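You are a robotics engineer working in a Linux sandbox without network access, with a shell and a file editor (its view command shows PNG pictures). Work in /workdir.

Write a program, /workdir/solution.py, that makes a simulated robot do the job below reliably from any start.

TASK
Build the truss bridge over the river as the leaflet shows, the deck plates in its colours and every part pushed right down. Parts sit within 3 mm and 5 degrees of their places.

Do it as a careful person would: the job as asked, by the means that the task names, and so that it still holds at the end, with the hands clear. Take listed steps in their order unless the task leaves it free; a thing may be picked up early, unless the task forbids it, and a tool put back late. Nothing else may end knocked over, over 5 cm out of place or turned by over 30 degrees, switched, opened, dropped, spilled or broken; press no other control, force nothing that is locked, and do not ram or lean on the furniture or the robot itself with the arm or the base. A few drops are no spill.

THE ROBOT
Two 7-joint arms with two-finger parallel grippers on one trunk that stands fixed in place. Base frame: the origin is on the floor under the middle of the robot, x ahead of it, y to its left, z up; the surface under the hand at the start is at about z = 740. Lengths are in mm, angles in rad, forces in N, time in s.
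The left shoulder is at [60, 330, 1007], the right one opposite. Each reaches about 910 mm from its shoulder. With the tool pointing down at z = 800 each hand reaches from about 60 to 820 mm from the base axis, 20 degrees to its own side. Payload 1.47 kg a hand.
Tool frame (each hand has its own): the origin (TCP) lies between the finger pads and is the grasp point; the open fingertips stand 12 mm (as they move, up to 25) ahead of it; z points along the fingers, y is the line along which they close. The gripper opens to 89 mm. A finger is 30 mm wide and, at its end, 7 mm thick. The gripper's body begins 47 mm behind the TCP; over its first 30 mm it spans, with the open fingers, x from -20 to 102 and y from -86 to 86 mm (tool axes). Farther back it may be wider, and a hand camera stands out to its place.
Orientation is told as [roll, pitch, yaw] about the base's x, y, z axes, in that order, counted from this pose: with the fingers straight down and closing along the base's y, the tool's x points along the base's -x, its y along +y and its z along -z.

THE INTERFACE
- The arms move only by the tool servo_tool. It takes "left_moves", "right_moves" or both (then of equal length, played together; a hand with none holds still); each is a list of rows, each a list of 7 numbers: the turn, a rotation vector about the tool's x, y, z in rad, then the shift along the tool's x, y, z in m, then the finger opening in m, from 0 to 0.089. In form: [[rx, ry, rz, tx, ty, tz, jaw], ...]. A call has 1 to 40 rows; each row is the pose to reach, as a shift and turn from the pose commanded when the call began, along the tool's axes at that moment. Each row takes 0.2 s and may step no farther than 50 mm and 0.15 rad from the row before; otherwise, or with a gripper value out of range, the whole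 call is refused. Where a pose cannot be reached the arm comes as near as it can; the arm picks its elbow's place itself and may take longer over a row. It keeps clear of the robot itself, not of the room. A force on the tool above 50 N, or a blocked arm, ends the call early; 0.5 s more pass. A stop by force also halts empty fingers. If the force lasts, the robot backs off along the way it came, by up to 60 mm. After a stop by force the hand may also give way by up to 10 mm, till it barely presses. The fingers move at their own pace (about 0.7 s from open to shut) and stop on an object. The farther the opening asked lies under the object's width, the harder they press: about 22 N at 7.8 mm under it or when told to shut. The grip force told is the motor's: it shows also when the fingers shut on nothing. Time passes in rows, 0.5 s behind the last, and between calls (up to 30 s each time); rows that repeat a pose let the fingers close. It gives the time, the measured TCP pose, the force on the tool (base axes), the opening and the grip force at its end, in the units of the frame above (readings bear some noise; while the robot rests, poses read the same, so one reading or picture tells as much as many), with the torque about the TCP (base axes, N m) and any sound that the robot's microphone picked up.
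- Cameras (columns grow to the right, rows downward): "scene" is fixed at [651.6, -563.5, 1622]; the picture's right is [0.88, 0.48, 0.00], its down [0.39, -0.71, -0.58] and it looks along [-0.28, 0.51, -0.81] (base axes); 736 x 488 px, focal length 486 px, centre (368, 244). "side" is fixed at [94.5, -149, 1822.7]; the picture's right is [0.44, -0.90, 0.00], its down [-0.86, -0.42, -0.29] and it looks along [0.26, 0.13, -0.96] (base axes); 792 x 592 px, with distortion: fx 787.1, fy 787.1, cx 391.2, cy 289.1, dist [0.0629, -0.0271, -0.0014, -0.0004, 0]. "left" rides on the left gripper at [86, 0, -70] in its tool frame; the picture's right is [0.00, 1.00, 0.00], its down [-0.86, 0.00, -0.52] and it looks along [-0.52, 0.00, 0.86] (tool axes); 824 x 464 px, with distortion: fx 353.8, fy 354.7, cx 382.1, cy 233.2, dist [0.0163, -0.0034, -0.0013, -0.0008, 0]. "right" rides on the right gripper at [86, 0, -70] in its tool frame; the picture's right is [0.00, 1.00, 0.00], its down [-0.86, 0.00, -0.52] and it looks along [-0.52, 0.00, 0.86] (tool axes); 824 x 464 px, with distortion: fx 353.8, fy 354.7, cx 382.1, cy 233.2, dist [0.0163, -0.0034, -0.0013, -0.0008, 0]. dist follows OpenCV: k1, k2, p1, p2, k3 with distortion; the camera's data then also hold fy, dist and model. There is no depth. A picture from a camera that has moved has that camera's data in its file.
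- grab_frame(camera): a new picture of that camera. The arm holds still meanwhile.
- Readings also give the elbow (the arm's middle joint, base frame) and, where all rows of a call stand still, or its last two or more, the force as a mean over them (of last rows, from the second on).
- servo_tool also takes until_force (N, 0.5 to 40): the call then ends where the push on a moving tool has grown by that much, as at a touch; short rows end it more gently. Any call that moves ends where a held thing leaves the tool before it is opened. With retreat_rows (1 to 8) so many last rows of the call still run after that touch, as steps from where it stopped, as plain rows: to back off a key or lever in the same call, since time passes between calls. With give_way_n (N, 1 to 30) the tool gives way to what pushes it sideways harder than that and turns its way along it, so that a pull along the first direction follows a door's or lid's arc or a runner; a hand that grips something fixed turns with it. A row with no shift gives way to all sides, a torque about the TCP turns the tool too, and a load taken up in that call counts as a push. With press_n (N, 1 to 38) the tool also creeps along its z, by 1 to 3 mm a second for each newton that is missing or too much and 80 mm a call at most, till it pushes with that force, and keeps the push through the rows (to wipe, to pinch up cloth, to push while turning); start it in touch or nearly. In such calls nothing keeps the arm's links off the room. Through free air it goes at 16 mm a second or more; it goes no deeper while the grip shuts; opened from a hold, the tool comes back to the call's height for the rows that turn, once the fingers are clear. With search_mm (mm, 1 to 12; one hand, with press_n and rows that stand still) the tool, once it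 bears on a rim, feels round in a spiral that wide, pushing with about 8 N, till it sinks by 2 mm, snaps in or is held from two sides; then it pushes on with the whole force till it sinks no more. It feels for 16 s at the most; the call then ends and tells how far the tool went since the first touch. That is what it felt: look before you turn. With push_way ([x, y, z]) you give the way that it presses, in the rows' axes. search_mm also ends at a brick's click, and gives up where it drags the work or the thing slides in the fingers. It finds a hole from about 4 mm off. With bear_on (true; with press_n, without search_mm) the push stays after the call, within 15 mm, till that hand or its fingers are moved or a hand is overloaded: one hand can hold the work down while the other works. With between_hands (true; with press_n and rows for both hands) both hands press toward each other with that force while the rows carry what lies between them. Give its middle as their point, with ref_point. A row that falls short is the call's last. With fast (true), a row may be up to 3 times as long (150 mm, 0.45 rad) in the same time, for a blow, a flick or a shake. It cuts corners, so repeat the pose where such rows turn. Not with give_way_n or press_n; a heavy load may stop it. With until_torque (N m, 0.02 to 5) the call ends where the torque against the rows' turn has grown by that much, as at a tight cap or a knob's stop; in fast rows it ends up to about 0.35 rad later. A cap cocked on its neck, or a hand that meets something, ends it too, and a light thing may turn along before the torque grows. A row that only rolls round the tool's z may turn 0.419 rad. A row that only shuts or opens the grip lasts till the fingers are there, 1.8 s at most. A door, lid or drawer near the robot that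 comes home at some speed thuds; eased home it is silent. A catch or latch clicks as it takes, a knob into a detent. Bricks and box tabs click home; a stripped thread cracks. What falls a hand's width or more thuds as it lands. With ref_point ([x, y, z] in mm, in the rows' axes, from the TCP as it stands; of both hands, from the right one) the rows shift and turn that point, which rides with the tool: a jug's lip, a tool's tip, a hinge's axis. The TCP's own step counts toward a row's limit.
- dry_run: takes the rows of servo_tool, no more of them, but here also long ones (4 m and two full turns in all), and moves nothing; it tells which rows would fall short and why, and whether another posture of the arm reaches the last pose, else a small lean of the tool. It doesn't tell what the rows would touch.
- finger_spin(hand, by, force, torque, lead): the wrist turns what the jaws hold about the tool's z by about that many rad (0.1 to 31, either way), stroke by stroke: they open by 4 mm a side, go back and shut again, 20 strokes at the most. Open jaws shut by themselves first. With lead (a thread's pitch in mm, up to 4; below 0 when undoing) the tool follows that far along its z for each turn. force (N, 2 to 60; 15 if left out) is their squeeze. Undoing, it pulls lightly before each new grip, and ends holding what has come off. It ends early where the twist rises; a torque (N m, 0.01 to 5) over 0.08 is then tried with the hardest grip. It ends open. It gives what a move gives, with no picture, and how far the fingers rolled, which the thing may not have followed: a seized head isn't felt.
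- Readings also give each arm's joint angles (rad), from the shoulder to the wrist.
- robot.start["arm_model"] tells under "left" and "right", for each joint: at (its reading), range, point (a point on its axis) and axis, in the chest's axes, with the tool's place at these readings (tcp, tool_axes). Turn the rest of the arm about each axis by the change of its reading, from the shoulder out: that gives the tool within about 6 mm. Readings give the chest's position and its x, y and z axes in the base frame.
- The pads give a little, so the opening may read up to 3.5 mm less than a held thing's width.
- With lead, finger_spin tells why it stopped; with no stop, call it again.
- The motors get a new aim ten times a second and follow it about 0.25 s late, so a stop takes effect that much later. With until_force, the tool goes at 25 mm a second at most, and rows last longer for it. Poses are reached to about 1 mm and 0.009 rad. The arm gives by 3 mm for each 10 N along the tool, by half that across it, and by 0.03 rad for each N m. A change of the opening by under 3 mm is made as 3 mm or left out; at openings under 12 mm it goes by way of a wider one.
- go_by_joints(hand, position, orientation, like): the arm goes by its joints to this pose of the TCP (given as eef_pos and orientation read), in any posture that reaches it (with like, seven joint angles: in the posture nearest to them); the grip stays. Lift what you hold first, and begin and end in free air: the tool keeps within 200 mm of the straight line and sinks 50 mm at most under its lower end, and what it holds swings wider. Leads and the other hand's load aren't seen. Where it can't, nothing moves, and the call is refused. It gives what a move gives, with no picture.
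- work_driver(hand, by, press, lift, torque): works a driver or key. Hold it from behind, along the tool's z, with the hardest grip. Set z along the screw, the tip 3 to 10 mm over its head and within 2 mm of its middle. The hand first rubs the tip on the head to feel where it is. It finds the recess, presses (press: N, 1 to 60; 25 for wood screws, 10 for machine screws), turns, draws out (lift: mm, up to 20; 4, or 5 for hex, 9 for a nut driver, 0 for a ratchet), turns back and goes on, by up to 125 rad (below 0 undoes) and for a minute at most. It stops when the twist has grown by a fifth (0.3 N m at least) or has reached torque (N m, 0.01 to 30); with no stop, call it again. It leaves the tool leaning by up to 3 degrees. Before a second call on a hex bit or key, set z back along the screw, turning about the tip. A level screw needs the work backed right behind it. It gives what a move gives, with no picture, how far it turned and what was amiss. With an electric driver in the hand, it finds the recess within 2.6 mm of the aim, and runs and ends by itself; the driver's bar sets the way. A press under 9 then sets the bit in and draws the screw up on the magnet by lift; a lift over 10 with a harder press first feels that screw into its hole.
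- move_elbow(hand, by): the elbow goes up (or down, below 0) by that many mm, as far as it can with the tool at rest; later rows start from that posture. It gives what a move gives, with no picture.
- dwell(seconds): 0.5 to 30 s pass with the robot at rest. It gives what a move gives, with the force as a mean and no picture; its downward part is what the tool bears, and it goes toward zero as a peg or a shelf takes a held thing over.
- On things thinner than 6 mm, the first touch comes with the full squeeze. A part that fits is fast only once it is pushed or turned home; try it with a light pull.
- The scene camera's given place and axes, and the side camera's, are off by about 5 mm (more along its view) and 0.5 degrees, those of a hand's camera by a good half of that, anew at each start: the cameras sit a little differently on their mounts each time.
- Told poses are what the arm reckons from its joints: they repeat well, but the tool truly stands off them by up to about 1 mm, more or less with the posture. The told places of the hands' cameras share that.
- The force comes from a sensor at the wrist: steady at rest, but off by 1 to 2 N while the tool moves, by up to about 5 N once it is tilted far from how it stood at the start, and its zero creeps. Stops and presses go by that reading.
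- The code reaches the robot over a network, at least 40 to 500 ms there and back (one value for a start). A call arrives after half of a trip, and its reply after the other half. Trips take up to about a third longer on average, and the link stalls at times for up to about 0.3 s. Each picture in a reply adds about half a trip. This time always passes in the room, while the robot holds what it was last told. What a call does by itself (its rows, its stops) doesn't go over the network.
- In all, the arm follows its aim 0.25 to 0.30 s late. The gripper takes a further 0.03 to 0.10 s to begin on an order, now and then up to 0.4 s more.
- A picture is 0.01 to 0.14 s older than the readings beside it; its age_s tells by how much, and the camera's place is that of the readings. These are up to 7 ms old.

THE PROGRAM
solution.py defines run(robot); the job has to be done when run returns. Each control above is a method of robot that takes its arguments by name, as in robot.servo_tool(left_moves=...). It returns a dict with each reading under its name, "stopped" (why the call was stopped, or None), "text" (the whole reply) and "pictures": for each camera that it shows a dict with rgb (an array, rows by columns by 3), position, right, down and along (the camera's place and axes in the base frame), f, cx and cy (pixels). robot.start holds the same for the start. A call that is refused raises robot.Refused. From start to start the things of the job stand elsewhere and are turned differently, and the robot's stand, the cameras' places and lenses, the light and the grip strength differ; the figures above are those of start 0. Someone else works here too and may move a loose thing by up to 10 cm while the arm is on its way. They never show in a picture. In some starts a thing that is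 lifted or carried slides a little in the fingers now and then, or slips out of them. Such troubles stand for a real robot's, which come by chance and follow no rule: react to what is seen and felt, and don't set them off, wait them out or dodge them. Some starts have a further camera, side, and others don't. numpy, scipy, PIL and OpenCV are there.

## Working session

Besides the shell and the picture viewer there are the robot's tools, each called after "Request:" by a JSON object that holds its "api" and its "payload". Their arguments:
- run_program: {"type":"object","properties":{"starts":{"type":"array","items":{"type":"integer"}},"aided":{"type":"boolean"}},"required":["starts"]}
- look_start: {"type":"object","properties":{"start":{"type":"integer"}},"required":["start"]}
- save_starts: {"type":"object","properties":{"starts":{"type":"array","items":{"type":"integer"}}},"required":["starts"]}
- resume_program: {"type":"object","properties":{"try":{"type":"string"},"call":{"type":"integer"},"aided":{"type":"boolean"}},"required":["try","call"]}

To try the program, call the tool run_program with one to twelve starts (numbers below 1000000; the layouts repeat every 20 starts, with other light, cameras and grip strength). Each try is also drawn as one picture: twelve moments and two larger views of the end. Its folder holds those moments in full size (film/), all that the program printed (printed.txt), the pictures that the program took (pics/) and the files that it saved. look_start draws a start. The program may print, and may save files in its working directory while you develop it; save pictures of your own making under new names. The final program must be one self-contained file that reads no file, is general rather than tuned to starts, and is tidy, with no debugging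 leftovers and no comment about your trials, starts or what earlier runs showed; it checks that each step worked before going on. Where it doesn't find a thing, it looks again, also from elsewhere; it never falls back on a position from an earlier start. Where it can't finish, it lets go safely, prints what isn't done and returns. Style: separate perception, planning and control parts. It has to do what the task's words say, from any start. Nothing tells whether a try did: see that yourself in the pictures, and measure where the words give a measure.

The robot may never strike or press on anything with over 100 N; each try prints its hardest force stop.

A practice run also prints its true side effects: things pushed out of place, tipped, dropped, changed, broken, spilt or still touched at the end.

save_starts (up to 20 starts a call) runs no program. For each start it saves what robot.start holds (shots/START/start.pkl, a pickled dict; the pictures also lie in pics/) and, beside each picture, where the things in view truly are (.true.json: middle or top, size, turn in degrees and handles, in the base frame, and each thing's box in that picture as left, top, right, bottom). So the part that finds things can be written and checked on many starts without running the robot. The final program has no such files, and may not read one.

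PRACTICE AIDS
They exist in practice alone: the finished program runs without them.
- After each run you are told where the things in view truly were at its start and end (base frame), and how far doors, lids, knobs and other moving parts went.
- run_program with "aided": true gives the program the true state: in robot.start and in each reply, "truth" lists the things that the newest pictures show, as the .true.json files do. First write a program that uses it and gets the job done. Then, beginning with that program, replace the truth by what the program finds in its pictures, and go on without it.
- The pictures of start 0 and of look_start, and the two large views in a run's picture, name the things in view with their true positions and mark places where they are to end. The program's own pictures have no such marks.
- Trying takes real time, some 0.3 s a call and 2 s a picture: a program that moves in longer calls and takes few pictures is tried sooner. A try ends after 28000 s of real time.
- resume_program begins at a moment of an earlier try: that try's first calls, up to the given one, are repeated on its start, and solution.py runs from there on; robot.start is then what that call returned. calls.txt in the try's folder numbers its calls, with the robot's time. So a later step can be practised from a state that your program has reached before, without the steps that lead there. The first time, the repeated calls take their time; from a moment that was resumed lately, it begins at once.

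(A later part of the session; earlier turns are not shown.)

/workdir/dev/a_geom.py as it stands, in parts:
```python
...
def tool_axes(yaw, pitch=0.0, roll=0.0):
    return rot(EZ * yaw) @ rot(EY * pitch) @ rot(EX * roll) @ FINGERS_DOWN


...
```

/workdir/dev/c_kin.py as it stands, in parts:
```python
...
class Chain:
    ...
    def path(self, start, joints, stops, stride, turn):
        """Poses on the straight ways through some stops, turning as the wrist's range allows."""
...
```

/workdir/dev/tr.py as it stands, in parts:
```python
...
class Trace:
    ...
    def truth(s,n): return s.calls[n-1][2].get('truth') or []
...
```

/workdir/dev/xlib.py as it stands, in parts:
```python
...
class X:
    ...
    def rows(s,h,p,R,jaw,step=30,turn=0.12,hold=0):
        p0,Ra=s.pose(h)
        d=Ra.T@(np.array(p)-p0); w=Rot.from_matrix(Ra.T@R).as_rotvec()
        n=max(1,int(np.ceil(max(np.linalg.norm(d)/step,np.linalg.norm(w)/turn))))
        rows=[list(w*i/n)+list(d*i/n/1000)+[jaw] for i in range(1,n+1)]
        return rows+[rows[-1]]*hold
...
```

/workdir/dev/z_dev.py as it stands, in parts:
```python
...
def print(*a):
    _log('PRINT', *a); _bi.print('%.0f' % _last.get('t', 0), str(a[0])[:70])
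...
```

```bash
cd /workdir && export OMP_NUM_THREADS=1 OPENBLAS_NUM_THREADS=1; cat > v/j4.py <<'EOF'
import sys; sys.path.insert(0,'dev')
from tr import *
for run in sys.argv[1:]:
  T=Trace(run)
  for n,(name,kw,r) in enumerate(T.calls):
    if name=='servo_tool' and kw.get('press_n')==10 and n+5<len(T.calls):
        h='left' if 'left_moves' in kw else 'right'; P=lambda m:np.array(T.calls[m][2][h+'_eef_pos']); F=lambda m:T.calls[m][2][h+'_wrist_force']
        ro,pi,ya=r[h+'_orientation']; R=tool_axes(ya,pi,ro); rows=np.array(T.calls[n+2][1].get(h+'_moves',[[0]*7]))
        x=T.states[n+2]; nm=x['parts'][x['held'][0]][0]
        g=[t['centre'][:2] for t in T.truth(n+2) if 'girder' in t['name']]; g2=[t['centre'][:2] for t in T.truth(n+6) if 'girder' in t['name']]
        print(n+1,h[0],nm,'F',F(n),'cmd',(R@rows[-1,3:6]*1000)[:2].round(1),'moved',(P(n+2)-P(n)).round(1),'F',F(n+2),'open',(P(n+3)-P(n+2)).round(1),g,g2)
EOF
python v/j4.py 017_start310 017_start314
```

```text
55 l pier F [-2.0, 3.1, 10.9] cmd [-1.   0.1] moved [ 0.1 -0.2  0. ] F [-1.9, 2.9, 10.7] open [-0.1  0.1  0. ] [[269.0, -90.0]] [[269.0, -90.0]]
76 r pier F [-2.2, -0.4, 9.1] cmd [ 0.7 -0.7] moved [0.  0.  0.1] F [-4.8, 0.0, 10.2] open [ 0.  -0.1  0.1] [[269.0, -90.0]] [[269.0, -90.0]]
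97 r girder F [-2.5, -4.3, 10.4] cmd [-0.7 -0.4] moved [ 0.1  0.1 -0.1] F [-2.2, -2.0, 9.9] open [0. 0. 0.] [[371.0, -89.0]] [[371.0, -89.0]]
119 l plate F [-5.0, 2.8, 11.0] cmd [-1.5  0. ] moved [ 0.  -0.1  0. ] F [-1.5, 0.8, 9.6] open [0.  0.1 0. ] [[372.0, -90.0]] [[372.0, -90.0]]
156 r plate F [-4.1, -2.1, 10.7] cmd [-1.5 -1. ] moved [0.1 0.  0.1] F [1.2, 1.0, 7.0] open [-0.3 -0.1  0.1] [[372.0, -90.0]] [[372.0, -90.0]]
178 l plate F [-4.2, 2.5, 11.4] cmd [-1.5  0.8] moved [ 0.  -0.1  0. ] F [-0.3, -0.7, 9.5] open [0.  0.1 0.1] [[372.0, -90.0]] [[372.0, -90.0]]
203 r plate F [-4.8, -2.6, 11.9] cmd [-1.5 -0.4] moved [0.  0.1 0. ] F [-0.3, -1.8, 10.0] open [-0.2 -0.1  0.1] [[372.0, -89.0]] [[372.0, -89.0]]
225 l plate F [-1.8, 2.4, 10.1] cmd [-1.5 -0.2] moved [ 0.1 -0.3 -0.1] F [0.2, 1.5, 9.0] open [-0.2  0.   0.1] [[372.0, -90.0]] [[372.0, -90.0]]
249 r plate F [-3.4, -3.0, 11.1] cmd [-1.5 -1.2] moved [0. 0. 0.] F [-0.2, 0.8, 9.1] open [-0.2 -0.1  0.1] [[372.0, -89.0]] [[372.0, -89.0]]
268 r truss F [-0.9, -4.1, 11.2] cmd [-1.5  0.9] moved [-1.1  0.4 -0.2] F [-0.3, -4.4, 9.0] open [-0.3  0.   0.1] [[372.0, -89.0]] [[372.0, -89.0]]
302 r truss F [-3.1, -2.8, 10.0] cmd [-1.5 -0.1] moved [-0.9  0.4  0.3] F [-1.8, -2.5, 10.7] open [ 0.4 -0.3  0. ] [[372.0, -89.0]] [[372.0, -89.0]]
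341 l tie F [-0.8, 1.2, 9.0] cmd [-1.5 -0.2] moved [-0.6 -0.2  0. ] F [-0.8, 1.5, 8.8] open [-0.5  0.   0. ] [[372.0, -89.0]] [[372.0, -89.0]]
361 r tie F [-1.0, -0.9, 10.5] cmd [-1.5 -0.6] moved [-1.5  0.2 -0.2] F [-0.4, 0.7, 10.5] open [-0.1 -0.1  0. ] [[372.0, -89.0]] [[372.0, -89.0]]
383 l tie F [0.2, 1.9, 9.0] cmd [-1.   0.4] moved [-1.2 -0.5  0. ] F [0.5, 0.7, 8.0] open [0.  0.  0.2] [[372.0, -89.0]] [[372.0, -89.0]]
62 r pier F [-3.5, -2.7, 9.9] cmd [-0.4 -0.5] moved [0.2 0.3 0.3] F [-2.4, -2.1, 9.5] open [-0.1 -0.1  0. ] [[253.0, 9.0]] [[253.0, 9.0]]
83 l pier F [-4.2, 3.3, 11.3] cmd [ 0.2 -1.1] moved [ 0.4 -0.4  0. ] F [-5.3, 4.2, 12.7] open [0.  0.2 0. ] [[253.0, 9.0]] [[253.0, 9.0]]
103 l girder F [-3.5, 4.2, 11.2] cmd [-0.9 -0.1] moved [ 0.  -0.1  0. ] F [-1.4, 1.5, 7.9] open [-0.1  0.   0. ] [[371.0, -40.0]] [[371.0, -40.0]]
122 l plate F [-2.2, 2.2, 10.6] cmd [-1.5  1.1] moved [ 0.  -0.1  0. ] F [-0.6, -0.1, 8.6] open [-0.1  0.1  0. ] [[371.0, -40.0]] [[372.0, -40.0]]
144 r plate F [-3.5, -2.8, 11.5] cmd [-1.3 -1. ] moved [0.1 0.1 0. ] F [-1.9, -1.6, 10.4] open [0.  0.  0.1] [[372.0, -40.0]] [[372.0, -40.0]]
166 r plate F [-4.5, -3.2, 11.4] cmd [-1.5 -0.6] moved [0.  0.1 0. ] F [-0.4, -0.2, 7.6] open [-0.1 -0.1  0. ] [[372.0, -40.0]] [[372.0, -40.0]]
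188 l plate F [-3.9, 2.6, 10.5] cmd [-1.5 -1.5] moved [ 0.  -0.3  0. ] F [-1.6, 4.7, 11.2] open [-0.1 -0.1  0.1] [[372.0, -39.0]] [[372.0, -39.0]]
223 l plate F [-2.5, 0.6, 9.5] cmd [-1.5 -1.2] moved [ 0.  -0.1  0. ] F [-1.4, 2.1, 10.6] open [-0.2  0.1  0.1] [[372.0, -39.0]] [[372.0, -39.0]]
247 r plate F [-3.7, -2.2, 12.9] cmd [-1.3 -1.5] moved [0. 0. 0.] F [0.5, 0.8, 8.6] open [-0.2 -0.1  0.1] [[372.0, -39.0]] [[372.0, -39.0]]
281 r truss F [-1.8, -2.6, 9.6] cmd [-1.5 -1.5] moved [-0.7  0.1  0. ] F [-0.8, -0.8, 10.0] open [-0.2 -0.2  0.1] [[372.0, -39.0]] [[372.0, -39.0]]
300 r truss F [-1.8, -2.5, 10.5] cmd [-1.5 -0.9] moved [-0.9  0.   0.3] F [-0.8, -0.1, 10.2] open [-0.4 -0.2  0. ] [[372.0, -39.0]] [[372.0, -39.0]]
354 r tie F [-0.6, -3.4, 11.2] cmd [-1.5 -1.5] moved [-2.2  0.1 -0.1] F [-0.4, -0.4, 10.2] open [-0.1 -0.1  0.1] [[372.0, -39.0]] [[372.0, -39.0]]
375 l tie F [-0.6, 1.5, 8.0] cmd [-1.5  0.5] moved [-1.8  0.   0. ] F [-0.4, 0.4, 8.2] open [-0.3  0.1  0.1] [[372.0, -39.0]] [[372.0, -39.0]]Traceback (most recent call last):
  File "/workdir/v/j4.py", line 11, in <module>
    print(n+1,h[0],nm,'F',F(n),'cmd',(R@rows[-1,3:6]*1000)[:2].round(1),'moved',(P(n+2)-P(n)).round(1),'F',F(n+2),'open',(P(n+3)-P(n+2)).round(1),g,g2)
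                                                                                                                          ~^^^^^
  File "/workdir/v/j4.py", line 7, in <lambda>
    h='left' if 'left_moves' in kw else 'right'; P=lambda m:np.array(T.calls[m][2][h+'_eef_pos']); F=lambda m:T.calls[m][2][h+'_wrist_force']
                                                                     ~~~~~~~~~~~~~^^^^^^^^^^^^^^
KeyError: 'left_eef_pos'
```

```bash
cd /workdir && ls && wc -l dev/*.py && cat mk.sh && cat dev/g_build.py
```

```text
dev
dev_bak5
dev_bak6
dev_bak7
dev_bak8
mk.sh
mont.py
pics
runs
shots
solution.py
start0
t.py
tools_truth.py
v
    97 dev/a_geom.py
   118 dev/b_kit.py
   141 dev/b_shape.py
   119 dev/c_kin.py
   103 dev/d_ctl.py
    53 dev/data.py
    15 dev/e1.py
    49 dev/e2.py
    29 dev/e3.py
    32 dev/e4.py
    69 dev/e5.py
   102 dev/e6.py
    23 dev/e7.py
   424 dev/e_plan.py
   395 dev/g_build.py
   193 dev/p_view.py
   231 dev/q_find.py
   262 dev/r_bench.py
    45 dev/tr.py
    51 dev/xlib.py
    22 dev/xlib2.py
   105 dev/z_dev.py
  2678 total
#!/bin/bash
cd /workdir/dev
cat a_geom.py b_shape.py b_kit.py p_view.py q_find.py r_bench.py c_kin.py e_plan.py d_ctl.py g_build.py > ../solution.py
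[ "$1" = dev ] && cat z_dev.py >> ../solution.py
cd ..; python -c "import solution" && wc -l solution.py


# ----------------------------------------------------------------------------
# Control: the job
# ----------------------------------------------------------------------------

class Builder:
    HOVER = 30.0
    ENTRY = 15.0
    MOST_MOVES = 90
    MOST_SETBACKS = 20
    MOST_SWEEPS = 3

    def __init__(self, robot):
        readings = dict(robot.start)
        self.arms = {hand: Arm(robot, hand, readings) for hand in HANDS}
        self.arm = self.arms["left"]
        self.bench = self.planner = None
        self.steps, self.kit = [], []
        self.held = self.move = None
        self.doubt, self.sweeps, self.halts = None, 0, 0

    # Getting about

    def rest(self, arm, site):
        return pose((340, site[1, 3] / 2 + 420 * arm.side, 1000), tool_axes(arm.side * np.pi / 2))

    def steer(self, goal):
        """Takes the working hand and its load clear of everything to a pose; tells whether it arrived."""
        arm, load, carried = self.arm, gripper(max(self.arm.jaw, self.arm.opening)), ()
        if self.held:
            part, hold = self.held
            load, carried = load + part.shape.solids.moved(inverse(hold)), (part,)
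        arm.raise_elbow()
        stops = self.planner.route(arm.hand, arm.aim, arm.joints, goal, load, self.bench.obstacles(*carried),
                                   50 if self.held and not self.missing() else 90)
        return stops is not None and arm.move(*stops)

    def untangle(self):
        """Takes the hand high up, where the arm can swing back into its upright posture."""
        arm = self.arm
        high = np.array([430, arm.side * np.clip(arm.side * arm.aim[1, 3], 50, 450), 1060])
        self.steer(pose(high, arm.aim[:3, :3]))
        arm.swing(pose(high, tool_axes(arm.chain.bearing(high) + np.pi)))

    def travel(self, goal):
        def settled():
            return self.held or not self.arm.tangled

        if not (settled() and self.steer(goal) and settled()):
            self.untangle()
            if not self.steer(goal):
                raise Setback(f"The {self.arm.hand} hand did not get where it was to go.")

    def park(self):
        rest = self.rest(self.arm, self.bench.site)
        if gap(self.arm.aim, rest)[0] > 10:
            self.travel(rest)

    def work_with(self, hand):
        """Makes a hand the working one; the other waits out of its way."""
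        if hand != self.arm.hand:
            self.park()
            self.arm = self.arms[hand]
        return self.arm

    # Looking over the workplace

    def find_site(self):
        for x, y, yaw in ((400, 250, 0.2), (330, 170, 0.6), (480, 200, 0.3), (400, 380, 0.1)):
            for arm in self.arms.values():
                arm.jaw = WIDEST
                arm.swing(pose((x, y * arm.side, 1060), tool_axes(yaw * arm.side, 0.45)))
            views = {hand: [arm.look()] for hand, arm in self.arms.items()}
            site = find_base(views["left"] + views["right"])
            if site is not None:
                return site, views
        raise Setback("The river base was not found.")

    def feel_height(self, arm, site):
        """Touches the base with the shut fingers; gives its pose at the height that was felt."""
        reach, arm.jaw = finger_reach(0) + BASE.size[2] / 2, 0.0
        touch = pose(site[:3, 3] + reach * EZ, arm.aim[:3, :3])
        arm.move(shifted(touch, 70 * EZ))
        arm.move(shifted(touch, 12 * EZ), stride=5, until_force=5)
        arm.move(shifted(touch, -12 * EZ), stride=2, until_force=4)
        rise = arm.pose[2, 3] - touch[2, 3]
        arm.move(shifted(arm.aim, 40 * EZ))
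        arm.jaw = WIDEST
        return shifted(site, rise * EZ) if abs(rise) < 10 else site

    def calibrate_camera(self, arm, site, views):
        """Learns from the base how a camera sits and tints; gives the base's pose as it sees it."""
        above, around = site[:3, 3] + 142 * EZ, []
        yaws = arm.chain.bearing(above) + arm.side * np.array([1, 3, 5, 7]) * np.pi / 4
        arm.swing(pose(above + 80 * EZ, tool_axes(yaws[0])))
        site = self.feel_height(arm, site)
        for yaw in yaws:
            arm.move(pose(above, tool_axes(yaw)))
            around.append(arm.look())
        arm.move(shifted(arm.aim, 110 * EZ))
        worth, arm.seat, site = calibrate(around, arm.seat, site)
        if worth < 0.5:
            raise Setback(f"The {arm.hand} hand's camera does not see the base as expected.")
        for view in around + views:
            view.frame = view.tool @ arm.seat
        arm.cast = board_cast(around + views, site)
        for view in views:
            view.cast, view.masks = arm.cast, {}
        return site

    def survey_poses(self, arm, site):
        return [pose(site[:3, 3] + (x, y * arm.side, z), tool_axes(yaw * arm.side, pitch))
                for x, y, z, yaw, pitch in ((112, 288, 264, 0.4, 0.3), (70, 410, 285, np.pi / 2, 0.45))]

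    def read_leaflet(self, views):
        """Finds the leaflet and gives the tints that it shows for the deck plates."""
        for y in (None, -100, -200, 0):
            if y is not None:
                arm = self.work_with("right")
                arm.swing(pose(self.bench.site[:3, 3] + (30, y, 280), tool_axes(-0.2, 0.2)))
                views = [arm.look()]
            plan = find_plan(views, self.bench.site)
            tints = None if plan is None else read_plan(views, plan)
            if tints:
                self.bench.leaflet = Bench.LEAFLET.moved(plan @ inverse(PLAN_ON_LEAFLET))
                return tints
        raise Setback("The leaflet could not be read.")

    def prepare(self):
        site, views = self.find_site()
        self.arms["right"].swing(self.rest(self.arms["right"], site))
        sites = []
        for hand, arm in self.arms.items():
            sites.append(self.calibrate_camera(arm, site, views[hand]))
            for tool in self.survey_poses(arm, site):
                arm.swing(tool)
                views[hand].append(arm.look())
            arm.swing(self.rest(arm, site))
        site = pose(np.mean(sites, 0)[:3, 3], Rotation.from_matrix(np.array(sites)[:, :3, :3]).mean().as_matrix())
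        self.bench = Bench(site)
        self.planner = Planner(self.bench, {hand: arm.chain for hand, arm in self.arms.items()})
        views = views["left"] + views["right"]
        self.steps = building_steps(Part(BASE, None, site), self.read_leaflet(views))
        order = (PLATE, TRUSS, GIRDER, PIER, TIE)
        self.kit = sorted(((place.shape, place.tint) for step in self.steps for place in step),
                          key=lambda kind: order.index(kind[0]))
        self.bench.update(views, self.kit)

    def missing(self):
        return bool(self.bench.lacking(self.kit))

    def look_around(self, point, distance=280):
        """Pictures of a spot from several sides."""
        views = []
        for hand in self.planner.hands_for(point):
            for tool in self.planner.lookouts(hand, point, distance, 0.3 * self.sweeps)[:3 - len(views)]:
                self.work_with(hand).jaw = WIDEST
                try:
                    self.travel(tool)
                    views.append(self.arm.look())
                except Setback as setback:
                    print(setback)
        return views

    def take_stock(self, point):
        views = self.look_around(np.r_[point[:2], self.bench.table + 20])
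        self.bench.update(views, self.kit)
        if views and self.missing():
            self.bench.update(views, self.kit, point)

    def search(self):
        """Looks again around the spot in doubt and, while parts are missing, everywhere."""
        if self.doubt is not None:
            self.take_stock(self.doubt)
        if self.missing() and self.sweeps < self.MOST_SWEEPS:
            self.sweeps += 1
            for spot in apply(self.bench.site, [(0, 40, 0), (-300, 0, 0), (-380, 220, 0),
                                                (300, 0, 0), (380, 220, 0)]):
                if self.missing():
                    self.take_stock(spot)

    # Handling one part

    def approach(self, move):
        """Brings a hand before a part; tells whether the move is still good on a close look."""
        part = move.part
        self.work_with(move.hand).jaw = move.jaw
        self.travel(backed(move.pick, STANDOFF))
        self.doubt = part.frame[:3, 3]
        views = [self.arm.look()]
        if not self.bench.confirm(views, part, 16):
            self.bench.forget(part)
            raise Setback(f"The {part.shape.name} is no longer where it was.")
        self.bench.refresh(views, part)
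        return self.planner.revise(move) and self.arm.move(backed(move.pick, 50))

    def holding(self):
        return self.held is not None and self.arm.opening > self.move.width / 2

    def regard(self):
        """Measures how the held part sits in the fingers; gives the picture."""
        if not self.holding():
            raise Setback("The part slipped out of the fingers.")
        part, hold = self.held
        views, tool = [self.arm.look()], self.arm.pose
        part.frame = tool @ inverse(hold)
        self.bench.follow_in_hand(views, part, tool)
        self.held = part, inverse(part.frame) @ tool
        return views

    def pick_up(self, move):
        arm, part = self.arm, move.part
        arm.move(move.pick, stride=5, until_force=8)
        if gap(arm.pose, move.pick)[0] > 2.5:
            raise Setback(f"The fingers met something on their way to the {part.shape.name}.")
        arm.grip(0)
        if not -5 < arm.opening - move.grasp.width < 2 or \
                not self.bench.follow_in_hand([arm.look()], part, arm.pose):
            arm.grip(move.jaw)
            raise Setback(f"The fingers did not close on the {part.shape.name}.")
        self.held, self.move = (part, inverse(part.frame) @ arm.pose), move
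        if not arm.move(shifted(arm.aim, self.HOVER * EZ), stride=8):
            raise Setback(f"The {part.shape.name} did not come up freely.")

    def lower(self, target):
        """Lowers the held part until it bears; gives how far over the target it then is."""
        tool = target @ self.held[1]
        self.arm.move(shifted(tool, self.ENTRY * EZ), stride=5, until_force=6)
        self.arm.move(shifted(tool, -5 * EZ), stride=2, until_force=6)
        return self.arm.pose[2, 3] - tool[2, 3]

    def let_go(self, opening):
        """Opens the fingers and backs off; gives pictures of the part from two places."""
        arm, (part, hold) = self.arm, self.held
        part.frame, self.held = arm.pose @ inverse(hold), None
        self.doubt = part.frame[:3, 3]
        arm.grip(opening)
        arm.move(backed(arm.aim, STANDOFF), stride=15)
        views, aside = [arm.look()], self.planner.aside(arm.hand, arm.aim, opening)
        if aside is not None and arm.move(aside):
            views.append(arm.look())
        return views

    def set_down(self, target, release):
        part, hold = self.held
        self.travel(shifted(target @ hold, self.HOVER * EZ))
        self.regard()
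        self.lower(target)
        if not self.bench.confirm(self.let_go(release), part, 12):
            self.bench.parts.remove(part)
            raise Setback(f"The {part.shape.name} did not stay as it was set down.")

    def push_home(self, place):
        """One attempt at setting the held part in; tells whether it went right down."""
        arm, part = self.arm, self.held[0]
        views = self.regard()
        for under in place.supports:
            self.bench.follow_seated(views, under.part, under.nominal[2, 3])
        target = place.goal() @ place.turned_like(part.frame)
        if self.lower(target) > 2.5:
            arm.press(9, [arm.aim] * 3, search_mm=3)
        arm.press(10, [arm.aim] * 3)
        self.regard()
        # The camera sees a held truss only edge-on, which tells its height less exactly.
        return place.seats_well(part.frame, 5 if part.shape is TRUSS else 2.8)

    def centre(self, place):
        """Pressing pushes the bridge outward as far as its play allows; this takes it back."""
        drift = apply(self.bench.site, place.nominal[:3, 3]) - self.held[0].frame[:3, 3]
        self.arm.move(shifted(self.arm.aim, np.clip(drift, -1.5, 1.5) * [1, 1, 0]))

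    def build_in(self, move):
        part, place = move.part, move.place
        self.travel(shifted(move.target @ self.held[1], self.HOVER * EZ))
        for _ in range(3):
            if self.push_home(place):
                break
            self.arm.move(shifted(self.arm.aim, 10 * EZ), shifted(move.target @ self.held[1], self.HOVER * EZ),
                          stride=5)
        else:
            raise Setback(f"The {part.shape.name} would not go into its place.")
        self.centre(place)
        views = self.let_go(move.release)
        if not self.bench.follow_released(views, part):
            self.bench.parts.remove(part)
            raise Setback(f"The {part.shape.name} did not stay in its place.")
        if not place.seats_well(part.frame):
            raise Setback(f"The {part.shape.name} does not sit right.")
        part.frame = part.frame @ place.turned_like(part.frame)
        part.seated, place.part, self.sweeps = True, part, 0
        self.bench.follow_seated(views, part, place.nominal[2, 3])

    def drag(self, move):
        arm = self.arm
        arm.move(shifted(move.pick, -4 * EZ), stride=4, until_force=4)
        if gap(arm.pose, move.pick)[0] > 5:
            raise Setback(f"The fingers did not come down on the {move.part.shape.name}.")
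        arm.press(5, [shifted(arm.aim, share * move.shift) for share in np.linspace(0, 1, 20)])
        move.part.frame = shifted(move.part.frame, move.shift)
        arm.move(backed(arm.aim, STANDOFF), stride=15)

    # The whole job

    def next_move(self, places):
        """The next move for one of some open places; the shortest way first."""
        self.bench.slots.update({place: (place.shape, place.goal()) for place in places})
        pairs = [(part, place) for place in places for part in self.bench.loose()
                 if (part.shape, part.tint) == (place.shape, place.tint)]
        for part, place in sorted(pairs, key=lambda pair: gap(pair[0].frame, pair[1].goal())[0]):
            move = self.planner.plan(part, place)
            if move:
                part.stuck, self.halts = False, 0
                return move
        for part, _ in pairs:
            part.stuck, self.doubt = True, part.frame[:3, 3]
        self.halts += 1
        raise Setback(f"No part can be brought to {places[0].name}.")

    def advance(self, places):
        """Makes the next move. Its pick counts as failed, and is shunned, unless it gets through."""
        self.doubt = None
        move = self.next_move(places)
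        self.planner.failed.append(move.pick)
        if not self.approach(move):
            return
        if isinstance(move, Drag):
            self.drag(move)
        elif move.place:
            self.pick_up(move)
            self.build_in(move)
        else:
            self.pick_up(move)
            self.set_down(move.target, move.release)
        self.planner.failed.pop()

    def empty_hand(self):
        """After a setback: puts back what the working hand still holds, and backs it off."""
        arm = self.arm
        if self.held:
            arm.grip(0)
        if self.holding():
            arm.move(shifted(arm.aim, 15 * EZ), stride=8)
            self.set_down(self.move.origin, self.move.jaw)
        elif self.held:
            self.bench.parts.remove(self.held[0])
            self.held, self.doubt = None, arm.pose[:3, 3]
        if gripper(arm.opening).moved(arm.pose).clearance(self.bench.obstacles()) < 12:
            arm.move(backed(arm.aim, 50), stride=15)

    def open_places(self):
        """The places of the first step that is not finished."""
        return next(filter(None, ([place for place in step if place.part is None]
                                  for step in self.steps)), [])

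    def build(self):
        troubled, setbacks = self.missing(), 0
        for _ in range(self.MOST_MOVES):
            try:
                if troubled:
                    self.empty_hand()
                    self.search()
                    troubled = False
                if not self.open_places():
                    return
                self.advance(self.open_places())
            except Setback as setback:
                print(setback)
                troubled, setbacks = True, setbacks + 1
                if setbacks == self.MOST_SETBACKS or self.halts > self.MOST_SWEEPS:
                    return

    def withdraw(self):
        """Sets down where it is whatever is still held, and takes the hand clear."""
        if self.holding():
            self.arm.move(shifted(self.arm.aim, (self.bench.table - self.arm.aim[2, 3]) * EZ),
                          stride=5, until_force=6)
            self.let_go(self.move.jaw)
        self.held = None
        self.park()


def run(robot):
    builder = Builder(robot)
    try:
        builder.prepare()
        builder.build()
        builder.withdraw()
    except Setback as setback:
        print(setback)
    undone = [place.name for step in builder.steps for place in step if place.part is None]
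    if undone or not builder.steps:
        print("Not done:", ", ".join(undone) or "the whole bridge")
    else:
        print("The bridge is built.")
```

```bash
cd /workdir && cat dev/d_ctl.py && cat dev/c_kin.py
```

```text
# ----------------------------------------------------------------------------
# Control: one arm
# ----------------------------------------------------------------------------

class Setback(Exception):
    """A step did not work out as planned."""


class Arm:
    """An arm with its gripper and camera. `aim` is the pose last commanded."""

    TURN = 0.14

    def __init__(self, robot, hand, readings):
        self.robot, self.hand, self.readings = robot, hand, readings
        chest = pose(readings["chest position"], np.array(readings["chest axes"]).T)
        self.chain = Chain(robot.start["arm_model"][hand], chest)
        self.side = self.chain.side
        self.aim, self.jaw = self.pose, min(self.opening, WIDEST)
        picture = robot.start["pictures"][hand]
        axes = Rotation.from_matrix(np.array([picture[k] for k in ("right", "down", "along")]).T)
        self.seat, self.cast = inverse(self.pose) @ pose(picture["position"], axes.as_matrix()), None

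    @property
    def pose(self):
        roll, pitch, yaw = self.readings[self.hand + "_orientation"]
        return pose(self.readings[self.hand + "_eef_pos"], tool_axes(yaw, pitch, roll))

    @property
    def opening(self):
        return self.readings[self.hand + "_opening"]

    @property
    def joints(self):
        return np.array(self.readings[self.hand + "_joint angles"])

    @property
    def tangled(self):
        """Whether the wrist has flipped over or is about to."""
        return self.joints[5] < 0.15 or abs(self.joints[4]) > 2.2

    def look(self):
        picture = self.robot.grab_frame(camera=self.hand)["pictures"][self.hand]
        return View(picture, self.pose, self.opening, self.seat, self.cast)

    def play(self, poses, **options):
        """One call through some poses; tells whether the last one was reached."""
        steps = [inverse(self.aim) @ tool for tool in poses]
        rows = [[*rotvec(step[:3, :3]), *(step[:3, 3] / 1000), self.jaw / 1000] for step in steps]
        reply = self.robot.servo_tool(**{self.hand + "_moves": rows}, **options)
        self.readings.update(reply)
        stopped, (distance, angle) = reply["stopped"] or "", gap(poses[-1], self.pose)
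        if "now the measured one" in stopped or angle > 0.02:
            self.aim = self.pose
        else:
            self.aim = pose((self.pose if distance > 1.3 else poses[-1])[:3, 3], poses[-1][:3, :3])
        if "left the tool" in stopped:
            raise Setback("The part slipped out of the fingers.")
        return not stopped and distance < 12 and angle < 0.06

    def move(self, *stops, stride=30.0, **options):
        """Goes straight from stop to stop; tells whether the last one was reached."""
        poses = self.chain.path(self.aim, self.joints, stops, stride, self.TURN)
        while poses:
            turned = np.cumsum([gap(a, b)[1] for a, b in zip([self.aim] + poses, poses[:40])])
            count = int(np.sum(turned < 3.0))
            if not self.play(poses[:count], **options):
                return False
            poses = poses[count:]
        return True

    def swing(self, goal):
        """Goes by the joints, high in the free air, into the posture with the elbow upright."""
        yaw, pitch, roll = Rotation.from_matrix(goal[:3, :3] @ FINGERS_DOWN).as_euler("ZYX")
        try:
            self.readings.update(self.robot.go_by_joints(
                hand=self.hand, position=goal[:3, 3].tolist(), orientation=[roll, pitch, yaw],
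                like=self.chain.posture(goal).tolist()))
            self.aim = self.pose
        except self.robot.Refused:
            self.move(goal)

    def raise_elbow(self):
        """The elbow sags sideways over long moves, which takes reach from the wrist."""
        upright = self.chain.posture(self.aim)
        if upright is None:
            return
        sag = self.chain.forward(upright)[1][3] - self.chain.forward(self.joints)[1][3]
        if np.linalg.norm(sag) > 70 and sag[2] > 5:
            try:
                self.readings.update(self.robot.move_elbow(hand=self.hand, by=float(sag[2])))
            except self.robot.Refused:
                pass

    def grip(self, jaw):
        self.jaw = float(np.clip(jaw, 0, WIDEST))
        self.play([self.aim] * 3)

    def press(self, force, poses, **options):
        """Pushes straight down, whatever way the fingers point."""
        self.play(poses, press_n=force, push_way=(-self.aim[2, :3]).tolist(), **options)


# ----------------------------------------------------------------------------
# Planning: the arms' kinematics
# ----------------------------------------------------------------------------

class Chain:
    """Kinematics of one arm. Postures are sought with the elbow upright."""

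    LEVER = 200.0
    MARGINS = np.array([[0.1, 0.1, 0.1, 0.75, 0.1, 0.1, 0.15], [0.1, 0.1, 0.1, 0.03, 0.1, 0.1, 0.15]])

    def __init__(self, model, chest):
        self.zero = np.array(model["at"])
        self.limits = np.array(model["range"])
        self.points = apply(chest, model["point"])
        self.axes = unit(model["axis"]) @ chest[:3, :3].T
        axes = Rotation.from_matrix(np.array(model["tool_axes"]).T).as_matrix()
        self.tool = chest @ pose(model["tcp"], axes)
        self.shoulder = self.points[0]
        self.side = np.sign(self.shoulder[1])

    def forward(self, joints):
        """The tool's pose, with a point on each joint's axis and the axes."""
        turn, shift, points, axes = np.eye(3), np.zeros(3), [], []
        for point, axis, angle in zip(self.points, self.axes, joints - self.zero):
            points.append(turn @ point + shift)
            axes.append(turn @ axis)
            turn = turn @ rot(axis * angle)
            shift = points[-1] - turn @ point
        return pose(shift, turn) @ self.tool, np.array(points), np.array(axes)

    def follow(self, tool, joints):
        """The posture nearest to the given one that reaches a pose, or None."""
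        joints = np.array(joints, float)
        for _ in range(25):
            reached, points, axes = self.forward(joints)
            error = np.r_[tool[:3, 3] - reached[:3, 3],
                          self.LEVER * rotvec(tool[:3, :3] @ reached[:3, :3].T)]
            if np.linalg.norm(error) < 0.5:
                return joints
            jacobian = np.vstack([np.cross(axes, reached[:3, 3] - points).T, self.LEVER * axes.T])
            damping = np.diag([50, 50, 5e4, 50, 50, 50, 50])
            step = np.linalg.solve(jacobian.T @ jacobian + damping, jacobian.T @ error)
            joints += step / max(1.0, np.abs(step).max() / 0.4)
        return None

    def posture(self, tool):
        """Joint angles for a pose, or None where it is out of reach."""
        yaw, lean = yaw_and_lean(tool[:3, :3])
        wrist = tool[:3, 3] - 200 * tool[:3, 2]
        bearing = np.arctan2(*(wrist - self.shoulder)[1::-1])
        joints = np.array([-self.side * bearing, 0.2, 0, 2.1, 0, 0.85,
                           self.side * wrap(yaw - bearing - np.pi)])
        steps = 1 + int(np.linalg.norm(lean) / 0.5)
        for share in np.arange(1, steps + 1) / steps:
            axes = rot(lean * share) @ tool_axes(yaw)
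            joints = self.follow(pose(wrist + 200 * axes[:, 2], axes), joints)
            if joints is None:
                return None
        joints[6] = wrap(joints[6])
        return joints

    def leeway(self, joints):
        """How far the nearest joint stands from the end of its range, less a margin."""
        return min((joints - self.limits[:, 0] - self.MARGINS[0]).min(),
                   (self.limits[:, 1] - joints - self.MARGINS[1]).min())

    @staticmethod
    def wrist_bend(joints):
        """How far the wrist is from being straight or bent backward, where it is apt to flip."""
        return np.hypot(max(0, joints[5] * np.cos(joints[4])), joints[5] * np.sin(joints[4]))

    def reaches(self, tool):
        joints = self.posture(tool)
        return joints is not None and self.limits[3, 0] + 0.6 < joints[3] < self.limits[3, 1]

    def forearm(self, joints):
        _, points, _ = self.forward(joints)
        reach = points[5] - points[3]
        return Solids(pose(points[3] + reach / 2, align(EZ, unit(reach))),
                      (55, 55, np.linalg.norm(reach) / 2 + 55))

    def bearing(self, position):
        return np.arctan2(position[1] - self.shoulder[1], position[0] - self.shoulder[0])

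    def wrist_turn(self, tool, near):
        """The tool's yaw from the middle of the wrist's range, wound as near as may be to `near`."""
        yaw = yaw_and_lean(tool[:3, :3])[0]
        return near + wrap(yaw - self.bearing(tool[:3, 3]) - np.pi - near)

    def between(self, ends, turns, count):
        """Poses at even steps from one pose to another, with the wrist's turn at each given."""
        leans = [yaw_and_lean(tool[:3, :3])[1] for tool in ends]
        poses = [ends[0]]
        for share in np.arange(1, count + 1) / count:
            position, wound, lean = (first * (1 - share) + last * share for first, last in
                                     ([tool[:3, 3] for tool in ends], turns, leans))
            poses.append(pose(position, rot(lean) @ tool_axes(wound + self.bearing(position) + np.pi)))
        return poses

    def path(self, start, joints, stops, stride, turn):
        """Poses on the straight ways through some stops, turning as the wrist's range allows."""
        poses, wound = [start], self.wrist_turn(start, self.side * joints[6])
        for stop in stops:
            distance, angle = gap(poses[-1], stop)
            if distance < 0.01 and angle < 1e-4:
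                continue
            posture = self.posture(stop) if angle > 0.2 or distance > 150 and angle > 1e-4 else None
            turns = wound, self.wrist_turn(stop, wound if posture is None else self.side * posture[6])
            count = int(np.ceil(max(distance / stride, abs(turns[1] - turns[0]) / turn / 2, 1)))
            while True:
                leg = self.between((poses[-1], stop), turns, count)
                widest = max(gap(a, b)[1] for a, b in zip(leg, leg[1:]))
                if widest <= turn:
                    break
                count = int(count * widest / turn) + 1
            poses, wound = poses + leg[1:] + leg[-1:] * (stop is not stops[-1]), turns[1]
        return poses[1:] or [start]
```

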